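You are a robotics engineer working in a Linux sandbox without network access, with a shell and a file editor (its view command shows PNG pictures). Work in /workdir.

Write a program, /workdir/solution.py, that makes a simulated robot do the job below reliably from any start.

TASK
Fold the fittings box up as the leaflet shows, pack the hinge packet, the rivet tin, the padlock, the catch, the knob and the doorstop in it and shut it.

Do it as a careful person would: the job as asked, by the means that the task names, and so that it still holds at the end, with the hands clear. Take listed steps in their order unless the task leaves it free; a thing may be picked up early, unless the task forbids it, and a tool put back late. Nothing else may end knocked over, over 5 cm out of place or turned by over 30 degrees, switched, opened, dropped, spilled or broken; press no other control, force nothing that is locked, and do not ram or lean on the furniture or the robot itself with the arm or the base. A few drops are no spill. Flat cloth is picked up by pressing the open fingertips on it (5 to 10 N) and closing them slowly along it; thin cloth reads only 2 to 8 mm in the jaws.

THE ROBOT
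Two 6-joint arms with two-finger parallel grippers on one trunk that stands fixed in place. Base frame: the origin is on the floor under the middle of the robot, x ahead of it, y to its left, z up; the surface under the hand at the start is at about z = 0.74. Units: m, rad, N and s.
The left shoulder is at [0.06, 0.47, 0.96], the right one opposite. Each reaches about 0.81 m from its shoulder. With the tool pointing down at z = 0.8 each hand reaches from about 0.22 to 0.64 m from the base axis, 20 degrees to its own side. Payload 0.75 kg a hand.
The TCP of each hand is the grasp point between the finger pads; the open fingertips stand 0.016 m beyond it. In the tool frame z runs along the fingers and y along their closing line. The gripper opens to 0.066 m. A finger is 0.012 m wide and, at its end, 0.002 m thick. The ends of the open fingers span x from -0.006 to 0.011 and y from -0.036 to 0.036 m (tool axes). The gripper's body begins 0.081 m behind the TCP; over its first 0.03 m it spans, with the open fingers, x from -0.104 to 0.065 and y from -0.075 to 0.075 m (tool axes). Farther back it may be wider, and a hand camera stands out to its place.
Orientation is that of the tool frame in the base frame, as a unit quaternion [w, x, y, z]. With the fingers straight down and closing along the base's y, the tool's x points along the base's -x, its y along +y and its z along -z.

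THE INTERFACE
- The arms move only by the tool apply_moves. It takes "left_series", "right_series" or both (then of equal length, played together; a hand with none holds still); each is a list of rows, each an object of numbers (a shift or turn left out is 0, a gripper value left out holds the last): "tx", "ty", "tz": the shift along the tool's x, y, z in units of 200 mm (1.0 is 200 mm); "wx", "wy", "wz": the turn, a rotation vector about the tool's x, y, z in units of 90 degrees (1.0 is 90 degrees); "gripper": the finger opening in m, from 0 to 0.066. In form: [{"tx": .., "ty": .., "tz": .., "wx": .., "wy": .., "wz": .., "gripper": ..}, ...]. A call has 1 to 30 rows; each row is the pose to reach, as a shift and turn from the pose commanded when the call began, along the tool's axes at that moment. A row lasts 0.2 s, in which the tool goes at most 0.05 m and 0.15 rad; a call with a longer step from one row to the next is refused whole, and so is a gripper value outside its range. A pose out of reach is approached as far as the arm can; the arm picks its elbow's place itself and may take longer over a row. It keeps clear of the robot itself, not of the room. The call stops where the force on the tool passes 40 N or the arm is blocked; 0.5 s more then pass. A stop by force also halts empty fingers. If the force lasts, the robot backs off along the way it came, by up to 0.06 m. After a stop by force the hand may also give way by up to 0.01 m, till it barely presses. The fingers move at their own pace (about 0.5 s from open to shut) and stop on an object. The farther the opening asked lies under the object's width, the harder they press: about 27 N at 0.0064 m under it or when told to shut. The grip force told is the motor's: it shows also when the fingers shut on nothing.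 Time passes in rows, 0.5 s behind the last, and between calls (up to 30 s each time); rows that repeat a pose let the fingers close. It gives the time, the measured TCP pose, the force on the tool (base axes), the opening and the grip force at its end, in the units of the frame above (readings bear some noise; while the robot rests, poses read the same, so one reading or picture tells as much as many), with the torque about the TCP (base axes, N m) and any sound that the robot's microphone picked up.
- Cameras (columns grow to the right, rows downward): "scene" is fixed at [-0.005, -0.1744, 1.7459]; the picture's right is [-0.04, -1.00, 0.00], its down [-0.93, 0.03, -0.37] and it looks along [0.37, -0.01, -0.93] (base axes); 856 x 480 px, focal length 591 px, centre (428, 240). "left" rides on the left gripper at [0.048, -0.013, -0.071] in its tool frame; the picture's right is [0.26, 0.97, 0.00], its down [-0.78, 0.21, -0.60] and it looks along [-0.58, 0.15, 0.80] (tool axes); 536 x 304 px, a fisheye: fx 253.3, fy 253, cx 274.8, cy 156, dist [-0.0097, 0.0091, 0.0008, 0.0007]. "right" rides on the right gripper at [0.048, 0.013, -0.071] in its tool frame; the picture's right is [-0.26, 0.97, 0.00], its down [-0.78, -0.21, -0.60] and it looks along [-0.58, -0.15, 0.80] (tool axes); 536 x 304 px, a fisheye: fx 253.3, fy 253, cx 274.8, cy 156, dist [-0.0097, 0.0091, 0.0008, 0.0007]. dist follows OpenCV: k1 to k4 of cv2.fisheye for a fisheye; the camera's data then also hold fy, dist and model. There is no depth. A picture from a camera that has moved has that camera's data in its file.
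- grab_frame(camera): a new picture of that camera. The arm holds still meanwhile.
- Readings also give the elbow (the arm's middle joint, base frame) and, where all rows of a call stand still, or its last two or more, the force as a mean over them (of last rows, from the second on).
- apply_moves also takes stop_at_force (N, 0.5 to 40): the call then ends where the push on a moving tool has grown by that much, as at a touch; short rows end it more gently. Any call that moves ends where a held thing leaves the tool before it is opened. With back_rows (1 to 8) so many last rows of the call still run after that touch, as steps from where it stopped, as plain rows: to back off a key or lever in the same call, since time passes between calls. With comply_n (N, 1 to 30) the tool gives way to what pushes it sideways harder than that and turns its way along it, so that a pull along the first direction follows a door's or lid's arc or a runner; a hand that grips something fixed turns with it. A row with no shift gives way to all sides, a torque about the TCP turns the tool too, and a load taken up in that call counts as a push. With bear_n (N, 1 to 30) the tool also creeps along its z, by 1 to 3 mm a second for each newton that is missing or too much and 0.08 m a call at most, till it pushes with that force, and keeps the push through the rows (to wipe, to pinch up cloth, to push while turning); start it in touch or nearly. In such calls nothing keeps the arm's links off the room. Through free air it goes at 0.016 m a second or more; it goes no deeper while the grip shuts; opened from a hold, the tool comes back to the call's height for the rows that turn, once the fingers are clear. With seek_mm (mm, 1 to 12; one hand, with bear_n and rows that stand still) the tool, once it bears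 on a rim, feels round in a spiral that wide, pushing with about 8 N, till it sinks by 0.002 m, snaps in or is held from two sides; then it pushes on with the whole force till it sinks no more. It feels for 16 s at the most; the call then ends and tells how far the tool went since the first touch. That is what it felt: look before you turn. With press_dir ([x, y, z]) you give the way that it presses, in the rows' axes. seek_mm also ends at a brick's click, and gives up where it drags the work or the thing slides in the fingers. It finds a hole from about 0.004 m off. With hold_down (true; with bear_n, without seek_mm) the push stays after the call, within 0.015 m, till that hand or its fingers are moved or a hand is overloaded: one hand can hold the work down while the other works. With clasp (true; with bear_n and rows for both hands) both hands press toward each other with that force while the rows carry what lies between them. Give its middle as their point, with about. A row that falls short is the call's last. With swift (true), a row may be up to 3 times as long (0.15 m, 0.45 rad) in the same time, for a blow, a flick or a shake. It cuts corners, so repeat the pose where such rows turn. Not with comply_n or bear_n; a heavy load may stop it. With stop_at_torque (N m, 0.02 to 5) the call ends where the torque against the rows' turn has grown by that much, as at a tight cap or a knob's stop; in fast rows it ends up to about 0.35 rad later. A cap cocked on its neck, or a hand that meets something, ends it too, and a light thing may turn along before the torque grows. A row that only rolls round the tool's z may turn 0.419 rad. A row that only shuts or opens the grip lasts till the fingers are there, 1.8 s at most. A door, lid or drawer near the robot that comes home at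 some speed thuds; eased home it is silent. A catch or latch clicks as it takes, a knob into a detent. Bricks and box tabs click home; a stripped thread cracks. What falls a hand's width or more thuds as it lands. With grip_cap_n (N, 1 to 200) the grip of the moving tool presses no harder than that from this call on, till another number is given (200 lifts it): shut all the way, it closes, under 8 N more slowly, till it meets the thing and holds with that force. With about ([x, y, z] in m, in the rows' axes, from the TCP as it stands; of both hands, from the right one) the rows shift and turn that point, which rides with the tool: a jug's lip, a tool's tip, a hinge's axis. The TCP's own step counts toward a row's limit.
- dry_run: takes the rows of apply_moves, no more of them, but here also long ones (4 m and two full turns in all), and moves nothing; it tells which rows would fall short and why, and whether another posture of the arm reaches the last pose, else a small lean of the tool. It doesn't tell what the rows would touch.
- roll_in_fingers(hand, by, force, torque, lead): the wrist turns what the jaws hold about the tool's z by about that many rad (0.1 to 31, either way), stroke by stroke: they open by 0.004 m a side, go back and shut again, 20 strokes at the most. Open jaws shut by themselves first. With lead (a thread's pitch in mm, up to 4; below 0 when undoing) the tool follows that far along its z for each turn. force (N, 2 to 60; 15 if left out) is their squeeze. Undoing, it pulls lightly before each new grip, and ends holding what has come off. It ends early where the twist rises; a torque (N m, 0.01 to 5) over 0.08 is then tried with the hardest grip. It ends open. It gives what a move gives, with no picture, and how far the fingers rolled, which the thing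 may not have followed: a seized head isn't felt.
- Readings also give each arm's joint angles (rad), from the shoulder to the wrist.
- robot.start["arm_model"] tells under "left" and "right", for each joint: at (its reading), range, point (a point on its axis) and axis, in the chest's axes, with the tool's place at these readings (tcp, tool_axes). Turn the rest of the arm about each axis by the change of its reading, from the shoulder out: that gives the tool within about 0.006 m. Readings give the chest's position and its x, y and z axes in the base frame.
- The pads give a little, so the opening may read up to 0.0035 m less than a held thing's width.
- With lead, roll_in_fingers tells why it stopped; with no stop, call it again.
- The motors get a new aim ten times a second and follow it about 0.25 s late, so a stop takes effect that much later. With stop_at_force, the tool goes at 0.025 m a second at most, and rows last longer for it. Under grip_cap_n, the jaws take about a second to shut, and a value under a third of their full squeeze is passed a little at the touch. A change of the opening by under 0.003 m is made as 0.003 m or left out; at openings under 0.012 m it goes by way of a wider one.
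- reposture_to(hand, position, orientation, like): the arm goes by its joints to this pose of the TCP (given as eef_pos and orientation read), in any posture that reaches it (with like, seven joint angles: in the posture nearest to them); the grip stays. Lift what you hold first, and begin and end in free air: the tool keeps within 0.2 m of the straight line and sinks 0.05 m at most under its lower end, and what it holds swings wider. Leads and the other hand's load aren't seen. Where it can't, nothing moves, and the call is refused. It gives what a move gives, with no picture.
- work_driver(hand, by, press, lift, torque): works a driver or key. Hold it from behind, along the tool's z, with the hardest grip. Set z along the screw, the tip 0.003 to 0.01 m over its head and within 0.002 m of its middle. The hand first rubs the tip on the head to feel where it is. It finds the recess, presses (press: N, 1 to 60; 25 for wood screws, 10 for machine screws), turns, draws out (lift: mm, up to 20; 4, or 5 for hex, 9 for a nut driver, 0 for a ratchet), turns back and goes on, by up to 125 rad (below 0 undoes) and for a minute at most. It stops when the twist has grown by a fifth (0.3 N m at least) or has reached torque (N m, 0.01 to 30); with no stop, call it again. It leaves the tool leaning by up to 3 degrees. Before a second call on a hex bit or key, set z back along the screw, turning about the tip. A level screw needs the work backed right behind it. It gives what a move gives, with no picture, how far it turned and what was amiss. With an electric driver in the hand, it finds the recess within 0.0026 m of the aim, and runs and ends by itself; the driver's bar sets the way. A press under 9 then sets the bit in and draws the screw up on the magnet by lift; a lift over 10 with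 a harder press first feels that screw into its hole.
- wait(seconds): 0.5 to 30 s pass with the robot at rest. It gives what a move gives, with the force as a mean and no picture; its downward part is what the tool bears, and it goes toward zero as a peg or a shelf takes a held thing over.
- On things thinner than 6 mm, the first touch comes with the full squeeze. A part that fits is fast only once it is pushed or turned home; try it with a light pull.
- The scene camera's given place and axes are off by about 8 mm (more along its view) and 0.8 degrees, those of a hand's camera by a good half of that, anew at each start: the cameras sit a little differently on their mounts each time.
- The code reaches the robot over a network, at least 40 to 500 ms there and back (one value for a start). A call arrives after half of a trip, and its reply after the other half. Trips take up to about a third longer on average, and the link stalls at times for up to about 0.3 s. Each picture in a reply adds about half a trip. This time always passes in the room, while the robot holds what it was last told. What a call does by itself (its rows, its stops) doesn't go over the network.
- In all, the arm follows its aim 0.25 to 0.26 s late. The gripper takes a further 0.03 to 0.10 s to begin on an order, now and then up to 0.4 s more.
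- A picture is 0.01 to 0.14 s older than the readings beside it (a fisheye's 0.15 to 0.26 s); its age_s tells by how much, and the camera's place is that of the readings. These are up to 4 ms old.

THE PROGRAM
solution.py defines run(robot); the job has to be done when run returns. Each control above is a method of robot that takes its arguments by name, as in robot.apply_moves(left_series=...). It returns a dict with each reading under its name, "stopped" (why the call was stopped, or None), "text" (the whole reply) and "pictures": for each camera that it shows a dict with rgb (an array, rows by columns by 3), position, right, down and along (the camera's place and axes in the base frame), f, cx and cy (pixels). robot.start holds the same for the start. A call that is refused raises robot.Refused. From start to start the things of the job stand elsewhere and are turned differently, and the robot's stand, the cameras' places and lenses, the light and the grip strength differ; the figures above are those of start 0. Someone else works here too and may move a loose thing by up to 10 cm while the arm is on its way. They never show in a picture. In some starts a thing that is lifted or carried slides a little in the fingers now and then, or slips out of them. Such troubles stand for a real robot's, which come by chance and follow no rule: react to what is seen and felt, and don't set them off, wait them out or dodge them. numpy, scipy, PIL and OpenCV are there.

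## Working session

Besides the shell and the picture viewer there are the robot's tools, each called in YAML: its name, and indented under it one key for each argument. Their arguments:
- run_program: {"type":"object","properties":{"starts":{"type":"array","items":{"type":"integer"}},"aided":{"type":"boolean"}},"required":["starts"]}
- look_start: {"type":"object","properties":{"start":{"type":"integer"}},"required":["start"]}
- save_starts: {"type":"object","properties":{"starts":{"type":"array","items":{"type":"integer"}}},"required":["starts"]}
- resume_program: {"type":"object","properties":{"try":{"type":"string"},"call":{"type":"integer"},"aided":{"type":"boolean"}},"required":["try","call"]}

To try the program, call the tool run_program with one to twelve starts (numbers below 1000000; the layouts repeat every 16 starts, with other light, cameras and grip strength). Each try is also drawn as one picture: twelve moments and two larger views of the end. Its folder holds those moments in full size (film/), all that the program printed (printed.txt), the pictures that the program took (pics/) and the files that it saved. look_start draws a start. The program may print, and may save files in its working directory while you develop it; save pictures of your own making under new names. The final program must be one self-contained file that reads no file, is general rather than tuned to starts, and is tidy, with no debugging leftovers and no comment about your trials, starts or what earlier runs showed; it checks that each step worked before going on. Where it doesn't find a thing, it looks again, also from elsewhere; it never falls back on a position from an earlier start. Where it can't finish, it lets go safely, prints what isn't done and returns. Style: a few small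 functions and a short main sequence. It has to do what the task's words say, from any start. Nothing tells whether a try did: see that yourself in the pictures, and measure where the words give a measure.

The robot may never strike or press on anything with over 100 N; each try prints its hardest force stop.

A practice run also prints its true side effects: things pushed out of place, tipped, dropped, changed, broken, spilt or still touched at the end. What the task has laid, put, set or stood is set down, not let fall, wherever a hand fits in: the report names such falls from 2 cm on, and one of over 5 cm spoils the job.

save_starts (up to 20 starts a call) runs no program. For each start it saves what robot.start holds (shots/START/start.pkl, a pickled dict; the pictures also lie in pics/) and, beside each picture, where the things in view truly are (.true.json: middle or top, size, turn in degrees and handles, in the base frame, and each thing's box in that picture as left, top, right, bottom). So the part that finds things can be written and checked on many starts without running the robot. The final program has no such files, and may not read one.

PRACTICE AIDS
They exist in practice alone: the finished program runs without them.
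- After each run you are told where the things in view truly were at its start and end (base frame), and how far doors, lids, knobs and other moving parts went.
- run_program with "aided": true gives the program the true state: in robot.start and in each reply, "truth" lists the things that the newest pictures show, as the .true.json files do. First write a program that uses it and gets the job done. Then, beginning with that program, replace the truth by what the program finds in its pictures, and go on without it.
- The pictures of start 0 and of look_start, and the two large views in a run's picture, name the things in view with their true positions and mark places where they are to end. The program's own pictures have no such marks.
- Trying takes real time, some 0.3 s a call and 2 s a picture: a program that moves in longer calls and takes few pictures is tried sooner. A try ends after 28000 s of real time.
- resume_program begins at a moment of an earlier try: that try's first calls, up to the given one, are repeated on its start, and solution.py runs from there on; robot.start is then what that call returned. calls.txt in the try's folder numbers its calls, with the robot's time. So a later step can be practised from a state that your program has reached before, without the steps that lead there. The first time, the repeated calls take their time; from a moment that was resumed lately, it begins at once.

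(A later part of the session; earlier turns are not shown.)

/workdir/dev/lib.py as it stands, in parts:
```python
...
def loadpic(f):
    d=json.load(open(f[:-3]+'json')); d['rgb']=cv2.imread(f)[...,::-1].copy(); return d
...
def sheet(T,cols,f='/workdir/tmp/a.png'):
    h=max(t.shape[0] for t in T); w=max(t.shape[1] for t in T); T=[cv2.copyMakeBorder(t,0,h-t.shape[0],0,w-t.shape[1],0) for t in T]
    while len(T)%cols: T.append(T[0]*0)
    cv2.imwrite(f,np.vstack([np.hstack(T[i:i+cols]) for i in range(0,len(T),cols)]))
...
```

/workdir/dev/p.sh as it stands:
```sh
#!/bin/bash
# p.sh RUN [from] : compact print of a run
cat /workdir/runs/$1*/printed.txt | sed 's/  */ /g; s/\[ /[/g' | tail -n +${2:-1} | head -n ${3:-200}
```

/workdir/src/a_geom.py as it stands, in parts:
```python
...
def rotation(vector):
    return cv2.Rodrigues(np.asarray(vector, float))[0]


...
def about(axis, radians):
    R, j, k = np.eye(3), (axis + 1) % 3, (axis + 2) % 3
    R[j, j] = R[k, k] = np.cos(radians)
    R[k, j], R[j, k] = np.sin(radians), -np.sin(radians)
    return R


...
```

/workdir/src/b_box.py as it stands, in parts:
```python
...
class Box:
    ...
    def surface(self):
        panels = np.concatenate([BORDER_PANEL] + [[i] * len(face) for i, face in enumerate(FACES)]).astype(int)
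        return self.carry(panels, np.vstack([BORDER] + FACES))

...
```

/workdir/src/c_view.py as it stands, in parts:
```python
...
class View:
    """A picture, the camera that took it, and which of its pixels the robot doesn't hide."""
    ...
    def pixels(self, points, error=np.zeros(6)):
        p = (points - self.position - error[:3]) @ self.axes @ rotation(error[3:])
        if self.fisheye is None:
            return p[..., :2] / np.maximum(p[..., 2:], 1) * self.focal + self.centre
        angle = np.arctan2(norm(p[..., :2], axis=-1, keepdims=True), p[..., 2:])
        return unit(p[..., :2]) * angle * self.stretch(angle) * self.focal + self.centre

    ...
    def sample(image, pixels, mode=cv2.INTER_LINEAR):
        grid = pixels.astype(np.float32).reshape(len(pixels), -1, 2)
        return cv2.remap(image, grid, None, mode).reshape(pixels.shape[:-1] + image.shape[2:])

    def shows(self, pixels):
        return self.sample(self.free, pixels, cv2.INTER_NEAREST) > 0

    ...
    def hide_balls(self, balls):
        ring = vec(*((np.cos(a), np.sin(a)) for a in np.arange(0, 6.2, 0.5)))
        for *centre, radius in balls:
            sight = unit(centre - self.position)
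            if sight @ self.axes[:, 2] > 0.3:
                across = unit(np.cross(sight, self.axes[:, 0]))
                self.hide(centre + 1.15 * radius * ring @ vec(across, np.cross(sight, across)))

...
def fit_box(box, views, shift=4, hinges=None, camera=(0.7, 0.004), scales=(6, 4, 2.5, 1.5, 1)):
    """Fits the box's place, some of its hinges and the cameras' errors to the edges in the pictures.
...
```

```bash
cd /workdir; python3 dev/reach.py; dev/p.sh 051; dev/p.sh 055 1 32; dev/p.sh 058
```

```text
                  -0.08 -0.06 -0.04 -0.02  0.00  0.02  0.04  0.06  0.08  0.10  0.12  0.14  0.16  0.18  0.20
far side     0.38   -64   -64   -64   -23    -0    18    32    43    53    46    31    13    -8   -36   -80
far side     0.40   -63   -64   -64   -64   -32    -7    11    25    36    35    18    -1   -26   -66   -80
near side    0.38    55    73    92    91    86    82    70    58    47    36    25    13    -8   -36   -80
near side    0.40    47    65    84    99    93    82    70    57    45    34    18    -1   -26   -66   -80
front ears   0.38   -48   -41   -40    -3    12    26    39    48    45    40    36    30    24    16    -2
front ears   0.40   -61   -46   -41   -40    -3    11    24    33    29    24    19    13     5    -3   -19
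back ears    0.38    29    46    39    26    12    -3   -40   -41   -48   -63   -79   -95  -111  -127  -144
back ears    0.40    18    33    24    11    -3   -40   -41   -46   -61   -76   -91  -107  -123  -139  -155
far wing     0.38   -82   -78   -79   -80   -72   -28    -2    18    35    50    50    39    28    16     0
far wing     0.40   -92   -78   -78   -79   -80   -53   -19     4    22    38    33    23    12    -7   -37
near wing    0.38   -82   -78   -79   -80   -72   -28    -2     9    19    30    41    53    66    79    87
near wing    0.40   -92   -78   -78   -79   -80   -53   -19     4    17    29    40    53    66    79    93
flap         0.38   -78   -78   -79   -80   -46   -14     8    27    29    31    34    39    45    52    61
flap         0.40   -83   -78   -79   -79   -80   -34    -7    14    31    43    47    52    58    65    74
back         0.38    29    41    46    52    59    66    60    45    29    13    -3   -20   -36   -53   -70
back         0.40    18    35    51    63    70    63    48    33    18     2   -13   -30   -46   -63   -79
front        0.38    60    77    92   104    96    86    77    68    61    54    48    42    35    18    -2
front        0.40    49    65    80    95   104    96    87    79    72    65    52    38    22     4   -19
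in t310 box 388,120,1,179/0 far_wing=0 l[-30 -182 7] e[0 -1 1] F[-6 2 23] r[99 -207 5] e[-4 -6 -1] F[26 9 -7]
pried t312 box 391,118,1,178/0 far_wing=11 l[-31 -183 7] e[-1 -2 1] F[-6 1 20] r[57 -186 27] e[-37 15 -8] F[6 5 -2]
set t313 box 391,119,1,178/0 far_wing=11 l[-31 -181 7] e[-2 -2 1] F[-2 -3 23] r[107 -194 43] e[0 0 -1] F[-14 -9 2]
bent t319 box 391,118,1,177/0 far_wing=172 l[-32 -181 7] e[-3 -2 1] F[0 -4 23] r[48 -204 12] e[-3 -3 -4] F[7 6 18]
rest t322 box 391,118,1,177/0 far_wing=90 l[-29 -180 7] e[-3 -2 1] F[0 -2 25] r[69 -196 102] e[1 3 9] F[1 1 -6]
in t346 box 391,121,1,178/0 near_wing=2 l[29 -179 6] e[-1 2 0] F[10 -7 22] r[-101 -200 6] e[2 1 1] F[-16 -11 2]
pried t348 box 391,122,1,178/0 near_wing=0 l[29 -179 6] e[-1 2 0] F[10 -6 25] r[-60 -209 38] e[33 -9 5] F[0 0 -8]
set t349 box 391,122,1,178/0 near_wing=0 l[26 -183 6] e[0 2 0] F[-7 9 27] r[-109 -199 46] e[-1 3 3] F[4 10 -7]
in t356 box 392,122,1,178/0 near_wing=1 l[26 -183 6] e[-1 3 0] F[11 -8 25] r[-104 -205 2] e[-1 -5 -3] F[-17 -13 2]
pried t358 box 393,123,1,178/0 near_wing=69 l[28 -182 6] e[1 4 0] F[8 -4 26] r[-75 -204 38] e[18 -3 5] F[-3 5 -5]
set t360 box 393,123,1,178/0 near_wing=34 l[26 -183 6] e[1 4 0] F[-6 8 26] r[-106 -202 45] e[1 0 2] F[4 11 -6]
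bent t365 box 393,123,1,178/0 near_wing=172 l[27 -183 6] e[2 4 0] F[-4 6 23] r[-49 -206 13] e[2 -5 -2] F[-5 -10 16]
bent t370 box 393,123,1,178/0 near_wing=172 l[27 -183 6] e[2 4 0] F[-2 2 23] r[-49 -205 13] e[2 -5 -2] F[-6 -9 17]
rest t374 box 393,123,1,178/0 near_wing=101 l[27 -183 6] e[2 4 0] F[-2 4 23] r[-61 -200 103] e[3 1 10] F[-1 1 -7]
in t396 box 393,123,1,178/0 flap=0 l[-1 -164 7] e[0 1 1] F[2 4 19] r[5 -270 5] e[1 3 0] F[-6 -17 0]
pried t398 box 393,123,1,178/0 flap=0 l[-1 -164 7] e[0 1 1] F[0 2 22] r[-7 -234 41] e[-11 30 8] F[-1 -1 -7]
set t399 box 393,124,1,178/0 flap=0 l[0 -166 6] e[0 1 0] F[-1 -3 26] r[7 -276 44] e[1 2 2] F[7 9 -7]
in t408 box 392,124,1,179/0 flap=0 l[1 -166 7] e[1 1 0] F[1 3 20] r[7 -270 6] e[3 3 2] F[-5 -18 2]
pried t410 box 392,124,1,179/0 flap=52 l[1 -166 7] e[1 1 0] F[2 1 21] r[7 -253 40] e[3 11 7] F[1 -8 -3]
set t411 box 392,124,1,179/0 flap=23 l[-1 -166 6] e[1 2 0] F[0 0 28] r[1 -277 43] e[0 -1 1] F[8 9 -7]
CKPT wings call 277
bent t416 box 392,124,1,179/0 flap=110 l[-1 -165 6] e[1 2 0] F[-1 0 27] r[4 -226 44] e[0 5 4] F[1 -2 6]
bent t419 box 392,124,1,179/0 flap=110 l[-1 -165 6] e[1 2 0] F[0 0 29] r[4 -227 43] e[0 5 3] F[0 -4 6]
rest t423 box 392,124,1,179/0 flap=62 l[-1 -165 6] e[1 2 0] F[-2 1 28] r[5 -254 103] e[0 3 10] F[0 0 -8]
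dragged t432 box 391,34,1,-180/0 l[0 -164 8] e[11 6 2] F[12 -10 3] r[-61 -449 244] e[-1 1 4] F[8 2 1]
ear t467 box 390,33,0,180/0 near_bear=143 near=89 l[-1 67 57] e[-1 2 -2] F[-2 3 28] r[-73 -28 26] e[0 -1 2] F[-1 -7 2]
rest t472 box 390,33,1,180/0 near_bear=84 near=89 l[-1 67 56] e[-1 2 -2] F[0 3 28] r[-49 -76 99] e[-1 -3 -1] F[0 1 -7]
ear t497 box 390,33,1,180/0 far_bear=150 far=89 l[-1 67 56] e[-1 1 -2] F[0 2 28] r[75 -28 24] e[2 0 0] F[-6 -6 2]
rest t502 box 390,33,1,180/0 far_bear=88 far=89 l[-1 67 56] e[-1 1 -2] F[0 2 27] r[47 -75 97] e[-1 -2 -3] F[2 2 -7]
pinched t510 box 390,32,1,180/0 back=-0 lid=0 flap=62 l[-1 68 56] e[-1 1 -2] F[-1 2 28] r[6 -273 23] e[2 1 1] F[-6 -3 5]
0.0018
lifted t514 box 390,32,1,-180/1 back=-0 lid=13 flap=52 l[-1 69 56] e[-1 2 -2] F[0 2 27] r[8 -149 192] e[3 -1 1] F[-11 -16 -2]
rest t523 box 390,32,1,-180/0 back=-0 lid=-0 flap=61 near_wing=101 far_wing=90 near_bear=84 far_bear=88 near=89 far=89 l[-1 68 56] e[-1 1 -2] F[-1 2 27] r[7 -242 166] e[3 -2 4] F[0 0 -6]
CKPT lifted call 337
under t532 box 390,32,1,-180/0 back=-0 lid=-0 flap=61 near_wing=101 far_wing=90 near_bear=84 far_bear=88 near=89 far=89 l[-1 68 56] e[-1 1 -2] F[0 1 27] r[1 -250 9] e[1 2 1] F[-6 -3 5]
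40.0 t534 box 390,32,2,-180/1 back=-0 lid=4 flap=61 near_wing=101 far_wing=90 near_bear=84 far_bear=88 near=89 far=89 l[-1 68 56] e[-1 1 -2] F[0 2 28] r[3 -208 110] e[3 1 6] F[0 1 -8]
70 t536 box 390,32,2,-180/2 back=-0 lid=9 flap=61 near_wing=101 far_wing=90 near_bear=84 far_bear=88 near=89 far=89 l[-1 68 56] e[-1 2 -2] F[-1 3 28] r[3 -137 161] e[3 0 4] F[-8 -7 3]
92 t538 box 390,32,2,-180/2 back=-0 lid=9 flap=61 near_wing=101 far_wing=90 near_bear=84 far_bear=88 near=89 far=89 l[-1 68 56] e[-1 2 -2] F[-1 2 28] r[4 -73 173] e[4 -1 6] F[-7 -9 2]
50 t541 box 390,32,2,-180/1 back=-0 lid=57 flap=60 near_wing=101 far_wing=90 near_bear=84 far_bear=88 near=89 far=89 l[-1 69 56] e[-1 2 -2] F[-2 3 29] r[5 32 119] e[5 -1 6] F[-9 -14 4]
CKPT half call 350
62 t545 box 388,37,0,179/0 back=90 lid=59 flap=56 near_wing=101 far_wing=90 near_bear=84 far_bear=88 near=89 far=89 l[1 106 129] e[1 0 1] F[2 -2 -7] r[1 27 112] e[-1 0 0] F[-1 -2 5]
at t547 box 388,37,0,179/0 back=90 lid=59 flap=56 l[-1 77 125] e[-1 0 0] F[-9 4 2] r[1 27 112] e[-1 0 0] F[-1 -2 5]
75.5 t548 box 388,36,0,179/0 back=90 lid=60 flap=74 l[-2 66 100] e[-2 -3 -1] F[-2 3 5] r[1 27 110] e[-1 -1 -2] F[0 -1 4]
90 t550 box 387,28,0,179/0 back=90 lid=63 flap=73 l[-3 61 92] e[-3 -5 0] F[-6 5 5] r[1 27 110] e[-1 -1 -2] F[-1 -1 3]
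110 t551 box 389,19,0,179/0 back=90 lid=65 flap=74 l[-1 53 89] e[-1 -3 1] F[-7 7 4] r[2 27 110] e[0 -1 -3] F[1 1 4]
71 t553 box 388,15,0,179/0 back=90 lid=74 flap=70 l[-3 57 63] e[-3 -6 1] F[2 0 4] r[0 40 92] e[0 -1 -2] F[-7 -10 4]
78 t554 box 387,15,0,179/0 back=90 lid=79 flap=62 l[-3 57 62] e[-3 -6 1] F[2 1 4] r[-1 42 80] e[-1 -2 -3] F[-7 -10 6]
left t556 box 387,15,0,179/0 back=90 lid=79 flap=62 l[0 107 82] e[0 0 -1] F[9 -6 -7] r[-1 42 80] e[-1 -1 -3] F[-5 -8 5]
home t558 box 387,17,1,179/0 back=90 lid=92 flap=-27 near_wing=101 far_wing=90 near_bear=84 far_bear=88 near=89 far=89 l[0 107 82] e[0 0 -1] F[7 -5 -8] r[-1 46 58] e[-1 -1 1] F[-2 -2 17]
free t568 box 387,27,0,178/0 back=90 lid=70 flap=-11 near_wing=100 far_wing=89 near_bear=84 far_bear=88 near=90 far=90 l[-1 107 83] e[-1 0 0] F[5 -3 -6] r[1 47 117] e[1 0 0] F[1 1 -7]
free t578 box 387,29,0,178/0 back=90 lid=69 flap=-10 near_wing=100 far_wing=89 near_bear=84 far_bear=88 near=90 far=90 l[-1 107 84] e[-1 0 1] F[3 -2 -3] r[1 48 123] e[1 1 6] F[3 4 -5]
end t588 box 389,30,0,178/0 back=90 lid=57 flap=-10 near_wing=100 far_wing=89 near_bear=84 far_bear=88 near=90 far=90 l[-65 384 242] e[-1 2 2] F[5 0 -2] r[-50 -458 246] e[0 0 6] F[8 1 1]
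62 t545 box 388,37,0,179/0 back=90 lid=60 flap=55 near_wing=101 far_wing=90 near_bear=84 far_bear=88 near=89 far=89 l[0 116 103] e[0 -1 0] F[8 -4 -7] r[1 27 111] e[0 0 -1] F[10 11 -4]
at t550 box 388,37,0,179/0 back=90 lid=59 flap=55 l[4 63 135] e[1 0 0] F[-7 6 2] r[1 27 112] e[-1 -1 -1] F[8 10 -5]
away t554 box 388,37,0,179/0 back=90 lid=60 flap=64 l[4 59 117] e[1 -1 -1] F[-1 2 4] r[1 -93 42] e[1 -1 0] F[-5 -7 4]
stop t557 box 388,37,0,179/0 back=90 lid=59 flap=66 l[4 59 117] e[1 -1 -1] F[0 2 3] r[-1 -78 42] e[-1 1 0] F[-8 -7 5]
75.1 t558 box 388,35,0,179/0 back=90 lid=63 flap=74 l[3 57 104] e[-1 -1 -1] F[-5 7 5] r[0 -78 42] e[0 0 0] F[-7 -6 4]
90 t560 box 391,34,0,179/0 back=86 lid=68 flap=74 l[6 53 102] e[3 1 0] F[-7 10 6] r[5 -82 41] e[5 -4 -1] F[-5 -7 4]
118 t561 box 389,34,0,179/0 back=85 lid=67 flap=104 l[4 36 101] e[0 -4 3] F[-6 9 5] r[6 -84 41] e[6 -5 -2] F[-4 -7 4]
70 t563 box 389,34,0,179/0 back=86 lid=73 flap=109 l[3 39 86] e[-1 -4 1] F[2 1 6] r[5 -83 41] e[5 -4 -2] F[-4 -6 4]
78 t566 box 388,33,0,179/0 back=87 lid=81 flap=105 l[2 43 68] e[-2 -3 1] F[1 1 4] r[5 -82 40] e[5 -4 -2] F[-3 -5 3]
out t568 box 387,40,0,179/0 back=86 lid=80 flap=93 l[3 64 73] e[0 -1 1] F[9 -7 -6] r[1 -79 41] e[1 0 -1] F[-4 -4 3]
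left t573 box 387,40,0,179/0 back=86 lid=80 flap=93 l[3 120 110] e[-1 -1 0] F[8 -5 -6] r[4 -82 40] e[4 -3 -2] F[-3 -2 4]
home t577 box 386,42,0,180/0 back=91 lid=92 flap=88 near_wing=101 far_wing=90 near_bear=84 far_bear=88 near=90 far=90 l[0 56 47] e[-4 4 -7] F[-2 1 11] r[4 -81 40] e[4 -3 -2] F[-2 -2 2]
free t588 box 384,44,0,180/0 back=88 lid=95 flap=85 near_wing=101 far_wing=90 near_bear=84 far_bear=88 near=90 far=90 l[5 129 121] e[0 -1 1] F[9 -7 -4] r[1 -129 62] e[1 -2 -2] F[6 7 -7]
free t598 box 384,44,0,180/0 back=88 lid=95 flap=85 near_wing=101 far_wing=90 near_bear=84 far_bear=88 near=90 far=90 l[4 130 122] e[-1 0 2] F[5 -6 -3] r[0 -129 63] e[0 -2 0] F[4 5 -5]
end t607 box 384,44,0,180/0 back=88 lid=95 flap=85 near_wing=101 far_wing=90 near_bear=84 far_bear=88 near=90 far=90 l[-64 383 242] e[1 1 2] F[6 -1 0] r[-50 -457 245] e[0 1 5] F[9 1 2]
```

```bash
cd /workdir; cat > src/d_arm.py <<'E'
# ---------------------------------------------------------------- the arms

OPEN = 66.0
TIP = vec(3.5, 0, 17.5)  # the middle of the fingertips in the tool's frame
UPPER_ARM, FOREARM, HAND, KINK = 305.94, 300.0, 199.7, 0.1974
FLANGE = vec((0, 0, 1), (0, 1, 0), (-1, 0, 0))
LIMITS = vec((-3.054, 3.054), (-1.815, 1.221), (0.035, 3.106), (-3.054, 3.054), (-1.832, 2.199), (-3.054, 3.054))
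FRICTION = vec(3, 14, 8, 4, 4, 4) / 1000  # rad by which each joint lags behind its command
STIFFNESS = vec(73, 230, 250, 15, 37, 12) * 1000  # N mm per rad
SAG = vec(0, 34, 21, 0, 0, 0) / 1e6  # rad per mm of lever
FINGER_BALLS = vec((0, 1, 12, 7), (0, 4, 0, 9), (0, 8, -17, 14), (0, 12, -50, 26))
HAND_BALLS = vec((0, -55, -95, 26), (0, -20, -95, 28), (0, 20, -95, 28), (0, 55, -95, 26), (-78, 0, -100, 34),
                 (-45, 0, -105, 28), (50, 0, -80, 24), (0, 0, -135, 38), (0, 0, -170, 35))


class Goal(namedtuple('Goal', 'tip axes width push', defaults=(OPEN, np.zeros(3)))):
    """Where the fingertips are to be, how wide, and with what force they are to push there."""

    def shifted(self, by):
        return Goal(self.tip + by, self.axes, self.width)

    def raised(self, by):
        return self.shifted(UP * by)

    def eased(self):
        return self.raised(0)

    def opened(self, width):
        return self._replace(width=width)

    def pushing(self, force):
        return self._replace(push=self.push + force)


class Arm:
    """One arm: its kinematics, its calibration, and the commands that make up for its soft joints."""

    def __init__(self, name, start):
        self.name, self.side = name, 1 if name == 'left' else -1
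        self.mirror, self.shoulder = np.diag([1., -self.side, 1]), vec(60, 470 * self.side, 960)
        self.offsets, self.bias, self.sense = np.zeros((3, 6))
        self.cargo = np.zeros((0, 4))
        self.read(start)
        self.rest()
        view = View(start['pictures'][name])
        self.mount = self.axes.T @ (view.position - self.position), self.axes.T @ view.axes

    def read(self, reply):
        self.reading = vec(*reply[self.name + '_joint angles'])[[0, 1, 3, 4, 5, 6]]
        w, x, y, z = reply[self.name + '_orientation']
        self.told = 1000 * vec(*reply[self.name + '_eef_pos']), Rotation.from_quat([x, y, z, w]).as_matrix()
        self.rounding = self.told[0] - self.forward(self.reading)[0]
        self.width = 1000 * reply[self.name + '_grip_width']
        self.joints = self.reading + self.offsets
        position, self.axes = self.forward(self.joints)[:2]
        self.position = position + self.rounding
        self.tip = self.position + self.axes @ TIP

    def rest(self):
        """Takes the measured pose as the commanded one, as the robot does after a stop."""
        self.command, self.target, self.load = self.told, self.joints, np.zeros(6)
        self.goal = Goal(self.tip, self.axes, float(np.clip(self.width, 0, OPEN)))

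    def forward(self, q):
        """The tool's position and axes, and a point on each joint's axis and that axis."""
        turned = about(2, q[0])
        elbow = turned @ about(1, q[1] + KINK)[:, 2] * UPPER_ARM
        forearm = turned @ about(1, q[1] + q[2] - np.pi / 2)
        wrist, rolled = elbow + forearm[:, 0] * FOREARM, forearm @ about(0, q[3])
        axes = rolled @ about(1, q[4]) @ about(0, q[5]) @ FLANGE
        points = self.shoulder + vec(0 * elbow, 0 * elbow, elbow, wrist, wrist, wrist) @ self.mirror
        turns = vec(UP, turned[:, 1], turned[:, 1], forearm[:, 0], rolled[:, 1], axes[:, 2]) @ self.mirror * -self.side
        axes = self.mirror @ axes @ self.mirror
        return points[3] + axes[:, 2] * HAND, axes, points, turns

    def solve(self, goal):
        """The joint angles for a goal, and by how many mm it could be missed and still be reached with ease."""
        wrist = self.mirror @ (goal.tip - goal.axes @ (TIP + UP * HAND) - self.shoulder)
        spare = UPPER_ARM + FOREARM - 2 - norm(wrist)
        span = norm(wrist) + min(spare, 0)
        heading = np.arctan2(wrist[1], wrist[0])
        pitch = np.arctan2(norm(wrist[:2]), wrist[2]) - KINK
        pitch -= np.arccos((UPPER_ARM ** 2 + span ** 2 - FOREARM ** 2) / (2 * UPPER_ARM * span))
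        bend = np.pi + KINK - np.arccos((UPPER_ARM ** 2 + FOREARM ** 2 - span ** 2) / (2 * UPPER_ARM * FOREARM))
        L = (about(2, heading) @ about(1, pitch + bend - np.pi / 2)).T @ self.mirror @ goal.axes @ self.mirror @ FLANGE.T
        q = vec(heading, pitch, bend, np.arctan2(L[1, 0], -L[2, 0]), np.arccos(np.clip(L[0, 0], -1, 1)),
                np.arctan2(L[0, 1], L[0, 2]))
        read = q - self.offsets
        return q, min(spare, 300 * min((read - LIMITS[:, 0]).min() - 0.03, (LIMITS[:, 1] - read).min() - 0.03,
                                       read[4] - 0.15, 2.4 - abs(read[3])))

    def ease(self, *goals):
        return min(self.solve(goal)[1] for goal in goals)

    def row(self, q, width, push=np.zeros(3)):
        """The pose to command so that the joints come to q, and push, against their sag and friction."""
        position, axes, points, turns = self.forward(q)
        lever = np.cross(turns, position + axes @ TIP - points)
        load = lever @ push / STIFFNESS
        self.sense = np.clip(self.sense + (q - self.target + load - self.load) / 0.003, -1, 1)
        self.target, self.load = q, load
        sag = -np.cross(turns, position - points)[:, 2] * SAG
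        return *self.forward(q - self.offsets - sag + FRICTION * self.sense + self.bias + load)[:2], width

    def balls(self, q=None, width=None, whole=False):
        """Balls (x, y, z, radius) that fill the hand, what it holds and the forearm, or the whole arm."""
        position, axes, points, _ = self.forward(self.joints if q is None else q)
        finger = FINGER_BALLS + (0, (self.width if width is None else width) / 2, 0, 0)
        hand = np.vstack([finger, finger * (1, -1, 1, 1), HAND_BALLS, self.cargo])
        hand[:, :3] = position + hand[:, :3] @ axes.T
        links = [(*points[3] + (points[2] - points[3]) * t, 40) for t in (0, 0.2, 0.4, 0.6)]
        if whole:
            links += [(*points[2] + (end - points[2]) * t, 62) for end in points[[0, 3]] for t in (0, 0.2, 0.4)]
            links += [(*points[0] + (points[2] - points[0]) * t, 75) for t in (0, 0.2, 0.4)]
        return np.vstack([hand, links])


def gap(balls, others):
    return (norm(balls[:, None, :3] - others[:, :3], axis=2) - balls[:, None, 3] - others[:, 3]).min()


E
cd dev; cat > shots.py <<'E'
from lib import *
ITEMS6=('hinge packet','rivet tin','padlock','catch','knob','doorstop')
def truth(f):
    tr=json.load(open(f[:-3]+'true.json')); tr=tr if isinstance(tr,list) else tr['things']; return {t['name']:t for t in tr}
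def scene(n):
    f=f'/workdir/shots/{n}/pics/000_scene.png'; v=View(loadpic(f)); tr=truth(f); b=tr['fittings box']; b=Box(b['centre'][0]*1000,b['centre'][1]*1000,b['yaw']%360-180)
    st=pickle.load(open(f'/workdir/shots/{n}/start.pkl','rb'))
    for h in('left','right'): v.hide_balls(Arm(h,st).balls(whole=True)+(0,0,0,8))
    fit=fit_box(b,[v],shift=0.01,camera=(8,0.014),scales=(10,6,4,2.5,1.5,1)); e=fit.cameras[0]; v.position=v.position+e[:3]; v.axes=v.axes@rotation(e[3:])
    return v,tr,b,fit
E
cat > t.py <<'E'
from shots import *
T=[]
x,y=np.meshgrid(np.arange(800,150,-2.),np.arange(700,-700,-2.),indexing='ij'); G=np.stack([x,y,0*x+740],-1)
for n in (0,1,5,8,10,11):
    v,tr,b,fit=scene(n); px=v.pixels(G); rgb=v.sample(v.rgb,px); s=v.shows(px); im=np.clip(rgb,0,255)[...,::-1].astype(np.uint8).copy(); im[~s,0]=150
    g=np.log(cv2.GaussianBlur(rgb,(0,0),1)+8); cm=lambda a,lo,hi:cv2.applyColorMap(np.clip((a-lo)/(hi-lo)*255,0,255).astype(np.uint8),cv2.COLORMAP_TURBO)
    T+=[im,cm((g[...,0]+g[...,1])/2-g[...,2],-0.1,0.7),cm(g[...,0]-g[...,1],-0.1,0.4)]
sheet([cv2.resize(t,None,fx=0.85,fy=0.85) for t in T],3)
E
python3 t.py
```

```text
(no output)
```

View /workdir/tmp/a.png

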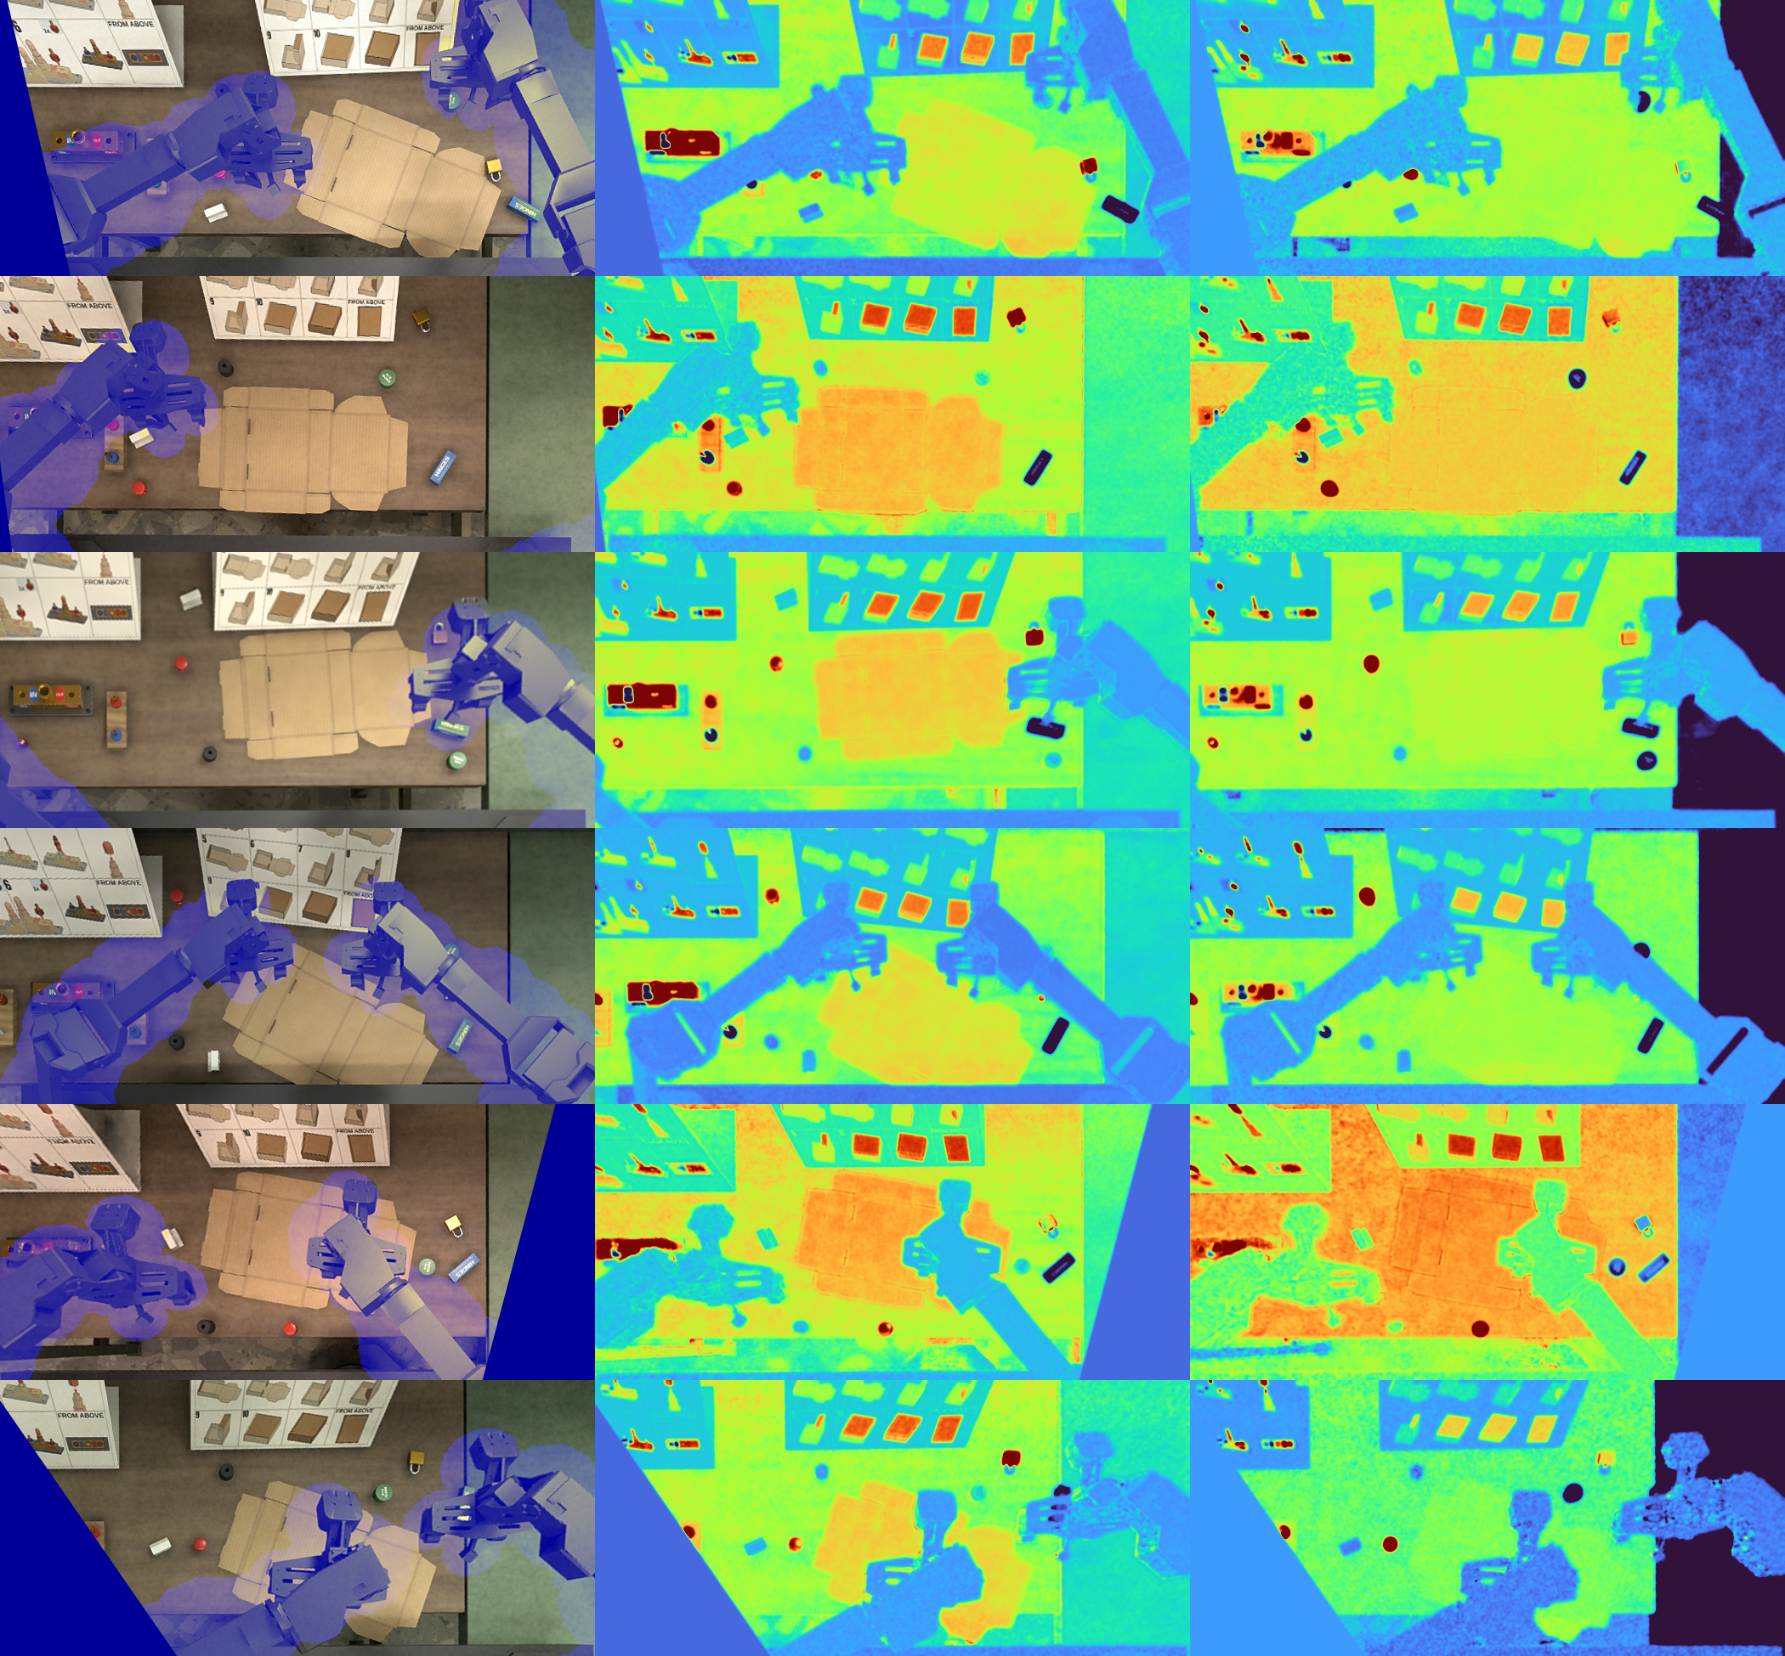

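```bash
cd /workdir/dev; cat > t.py <<'E'
from shots import *
def feats(rgb):
    r,g,b=np.moveaxis(rgb,-1,0); return np.stack([np.log(0.55*r+0.45*g+12),np.log((r+g+16)/(2*b+16)),np.log((r+8)/(g+8))],-1)
a=np.arange(0,6.28,0.1); ring=np.c_[np.cos(a),np.sin(a),0*a]
O={k:[] for k in ITEMS6+('card','bench')}
for n in range(16):
    v,tr,b,fit=scene(n); F=feats(cv2.GaussianBlur(v.rgb,(0,0),0.7))
    for k in ITEMS6:
        t=tr[k]; c=np.array(t['centre'])*1000; c[2]=740
        if k=='padlock': c=c-12*vec(np.cos(np.radians(t['yaw'])),np.sin(np.radians(t['yaw'])),0)
        R=v.pixels(np.vstack([c+ring*r for r in(50,60)])); I=v.pixels(np.vstack([c+ring*r+UP*t['size'][2]*1000 for r in(5,8,11)]))
        if v.shows(I).mean()<1 or v.shows(R).mean()<0.5: continue
        ref=np.median(v.sample(F,R)[v.shows(R)],0); O[k].append(np.median(v.sample(F,I),0)-ref); O['bench'].append(ref)
    p=v.pixels(b.surface()); O['card'].append(np.median(v.sample(F,p)[v.shows(p)],0)-ref)
for k,o in O.items(): print(k); print(np.array(o).T[:,:24])
E
python3 t.py
```

```text
hinge packet
[[ 0.21  0.33  0.16  0.33  0.62  0.24]
 [-0.49 -0.41 -0.45 -0.44 -0.3  -0.57]
 [-0.29 -0.25 -0.26 -0.25 -0.18 -0.34]]
rivet tin
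[[ 0.28  0.42  0.4   0.52  0.26  0.38  0.16  0.36]
 [-0.16 -0.15 -0.17 -0.13 -0.15 -0.13 -0.13 -0.14]
 [-0.29 -0.28 -0.24 -0.24 -0.25 -0.28 -0.35 -0.27]]
padlock
[[-0.08  0.16  0.63  0.68  0.38  0.64  0.46  0.64]
 [ 0.95  0.95  0.88  0.03  0.9   0.87  0.94  0.12]
 [ 0.07  0.1   0.09 -0.23  0.1   0.08  0.11 -0.16]]
catch
[[ 0.69  0.74  0.77  0.81  0.85  0.72  0.79]
 [-0.26 -0.21 -0.2  -0.21 -0.2  -0.2  -0.19]
 [-0.16 -0.14 -0.13 -0.13 -0.13 -0.14 -0.13]]
knob
[[0.27 0.19 0.12 0.24 0.21 0.13]
 [0.6  0.56 0.5  0.54 0.52 0.41]
 [0.96 0.91 0.84 0.92 0.88 0.76]]
doorstop
[[-0.53 -0.53 -0.43 -0.52 -0.47 -0.47 -0.54]
 [-0.26 -0.23 -0.25 -0.25 -0.24 -0.24 -0.23]
 [-0.13 -0.12 -0.13 -0.13 -0.13 -0.12 -0.13]]
card
[[ 0.42  0.49  0.45  0.36  0.7   0.31  0.74  0.37  0.49  0.76  0.33  0.44  0.41  0.54  0.61  0.3 ]
 [ 0.06  0.07  0.02  0.09  0.06  0.11  0.09  0.08  0.08  0.06  0.11  0.1   0.11  0.09  0.12  0.14]
 [-0.    0.01 -0.03  0.01  0.01  0.02  0.01  0.01  0.01  0.01  0.03  0.01  0.02  0.01  0.02  0.03]]
bench
[[4.88 4.92 4.85 4.62 4.69 4.71 4.4  4.7  4.77 4.4  5.02 4.56 4.79 4.95 4.78 4.68 4.35 4.52 4.59 4.6  4.24 4.59 5.03 5.03]
 [0.29 0.33 0.34 0.36 0.37 0.37 0.28 0.29 0.3  0.37 0.28 0.33 0.31 0.29 0.25 0.25 0.3  0.22 0.27 0.28 0.3  0.29 0.19 0.2 ]
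 [0.16 0.21 0.21 0.21 0.22 0.21 0.15 0.15 0.17 0.18 0.14 0.15 0.15 0.15 0.15 0.13 0.16 0.1  0.12 0.13 0.14 0.14 0.1  0.11]]
```

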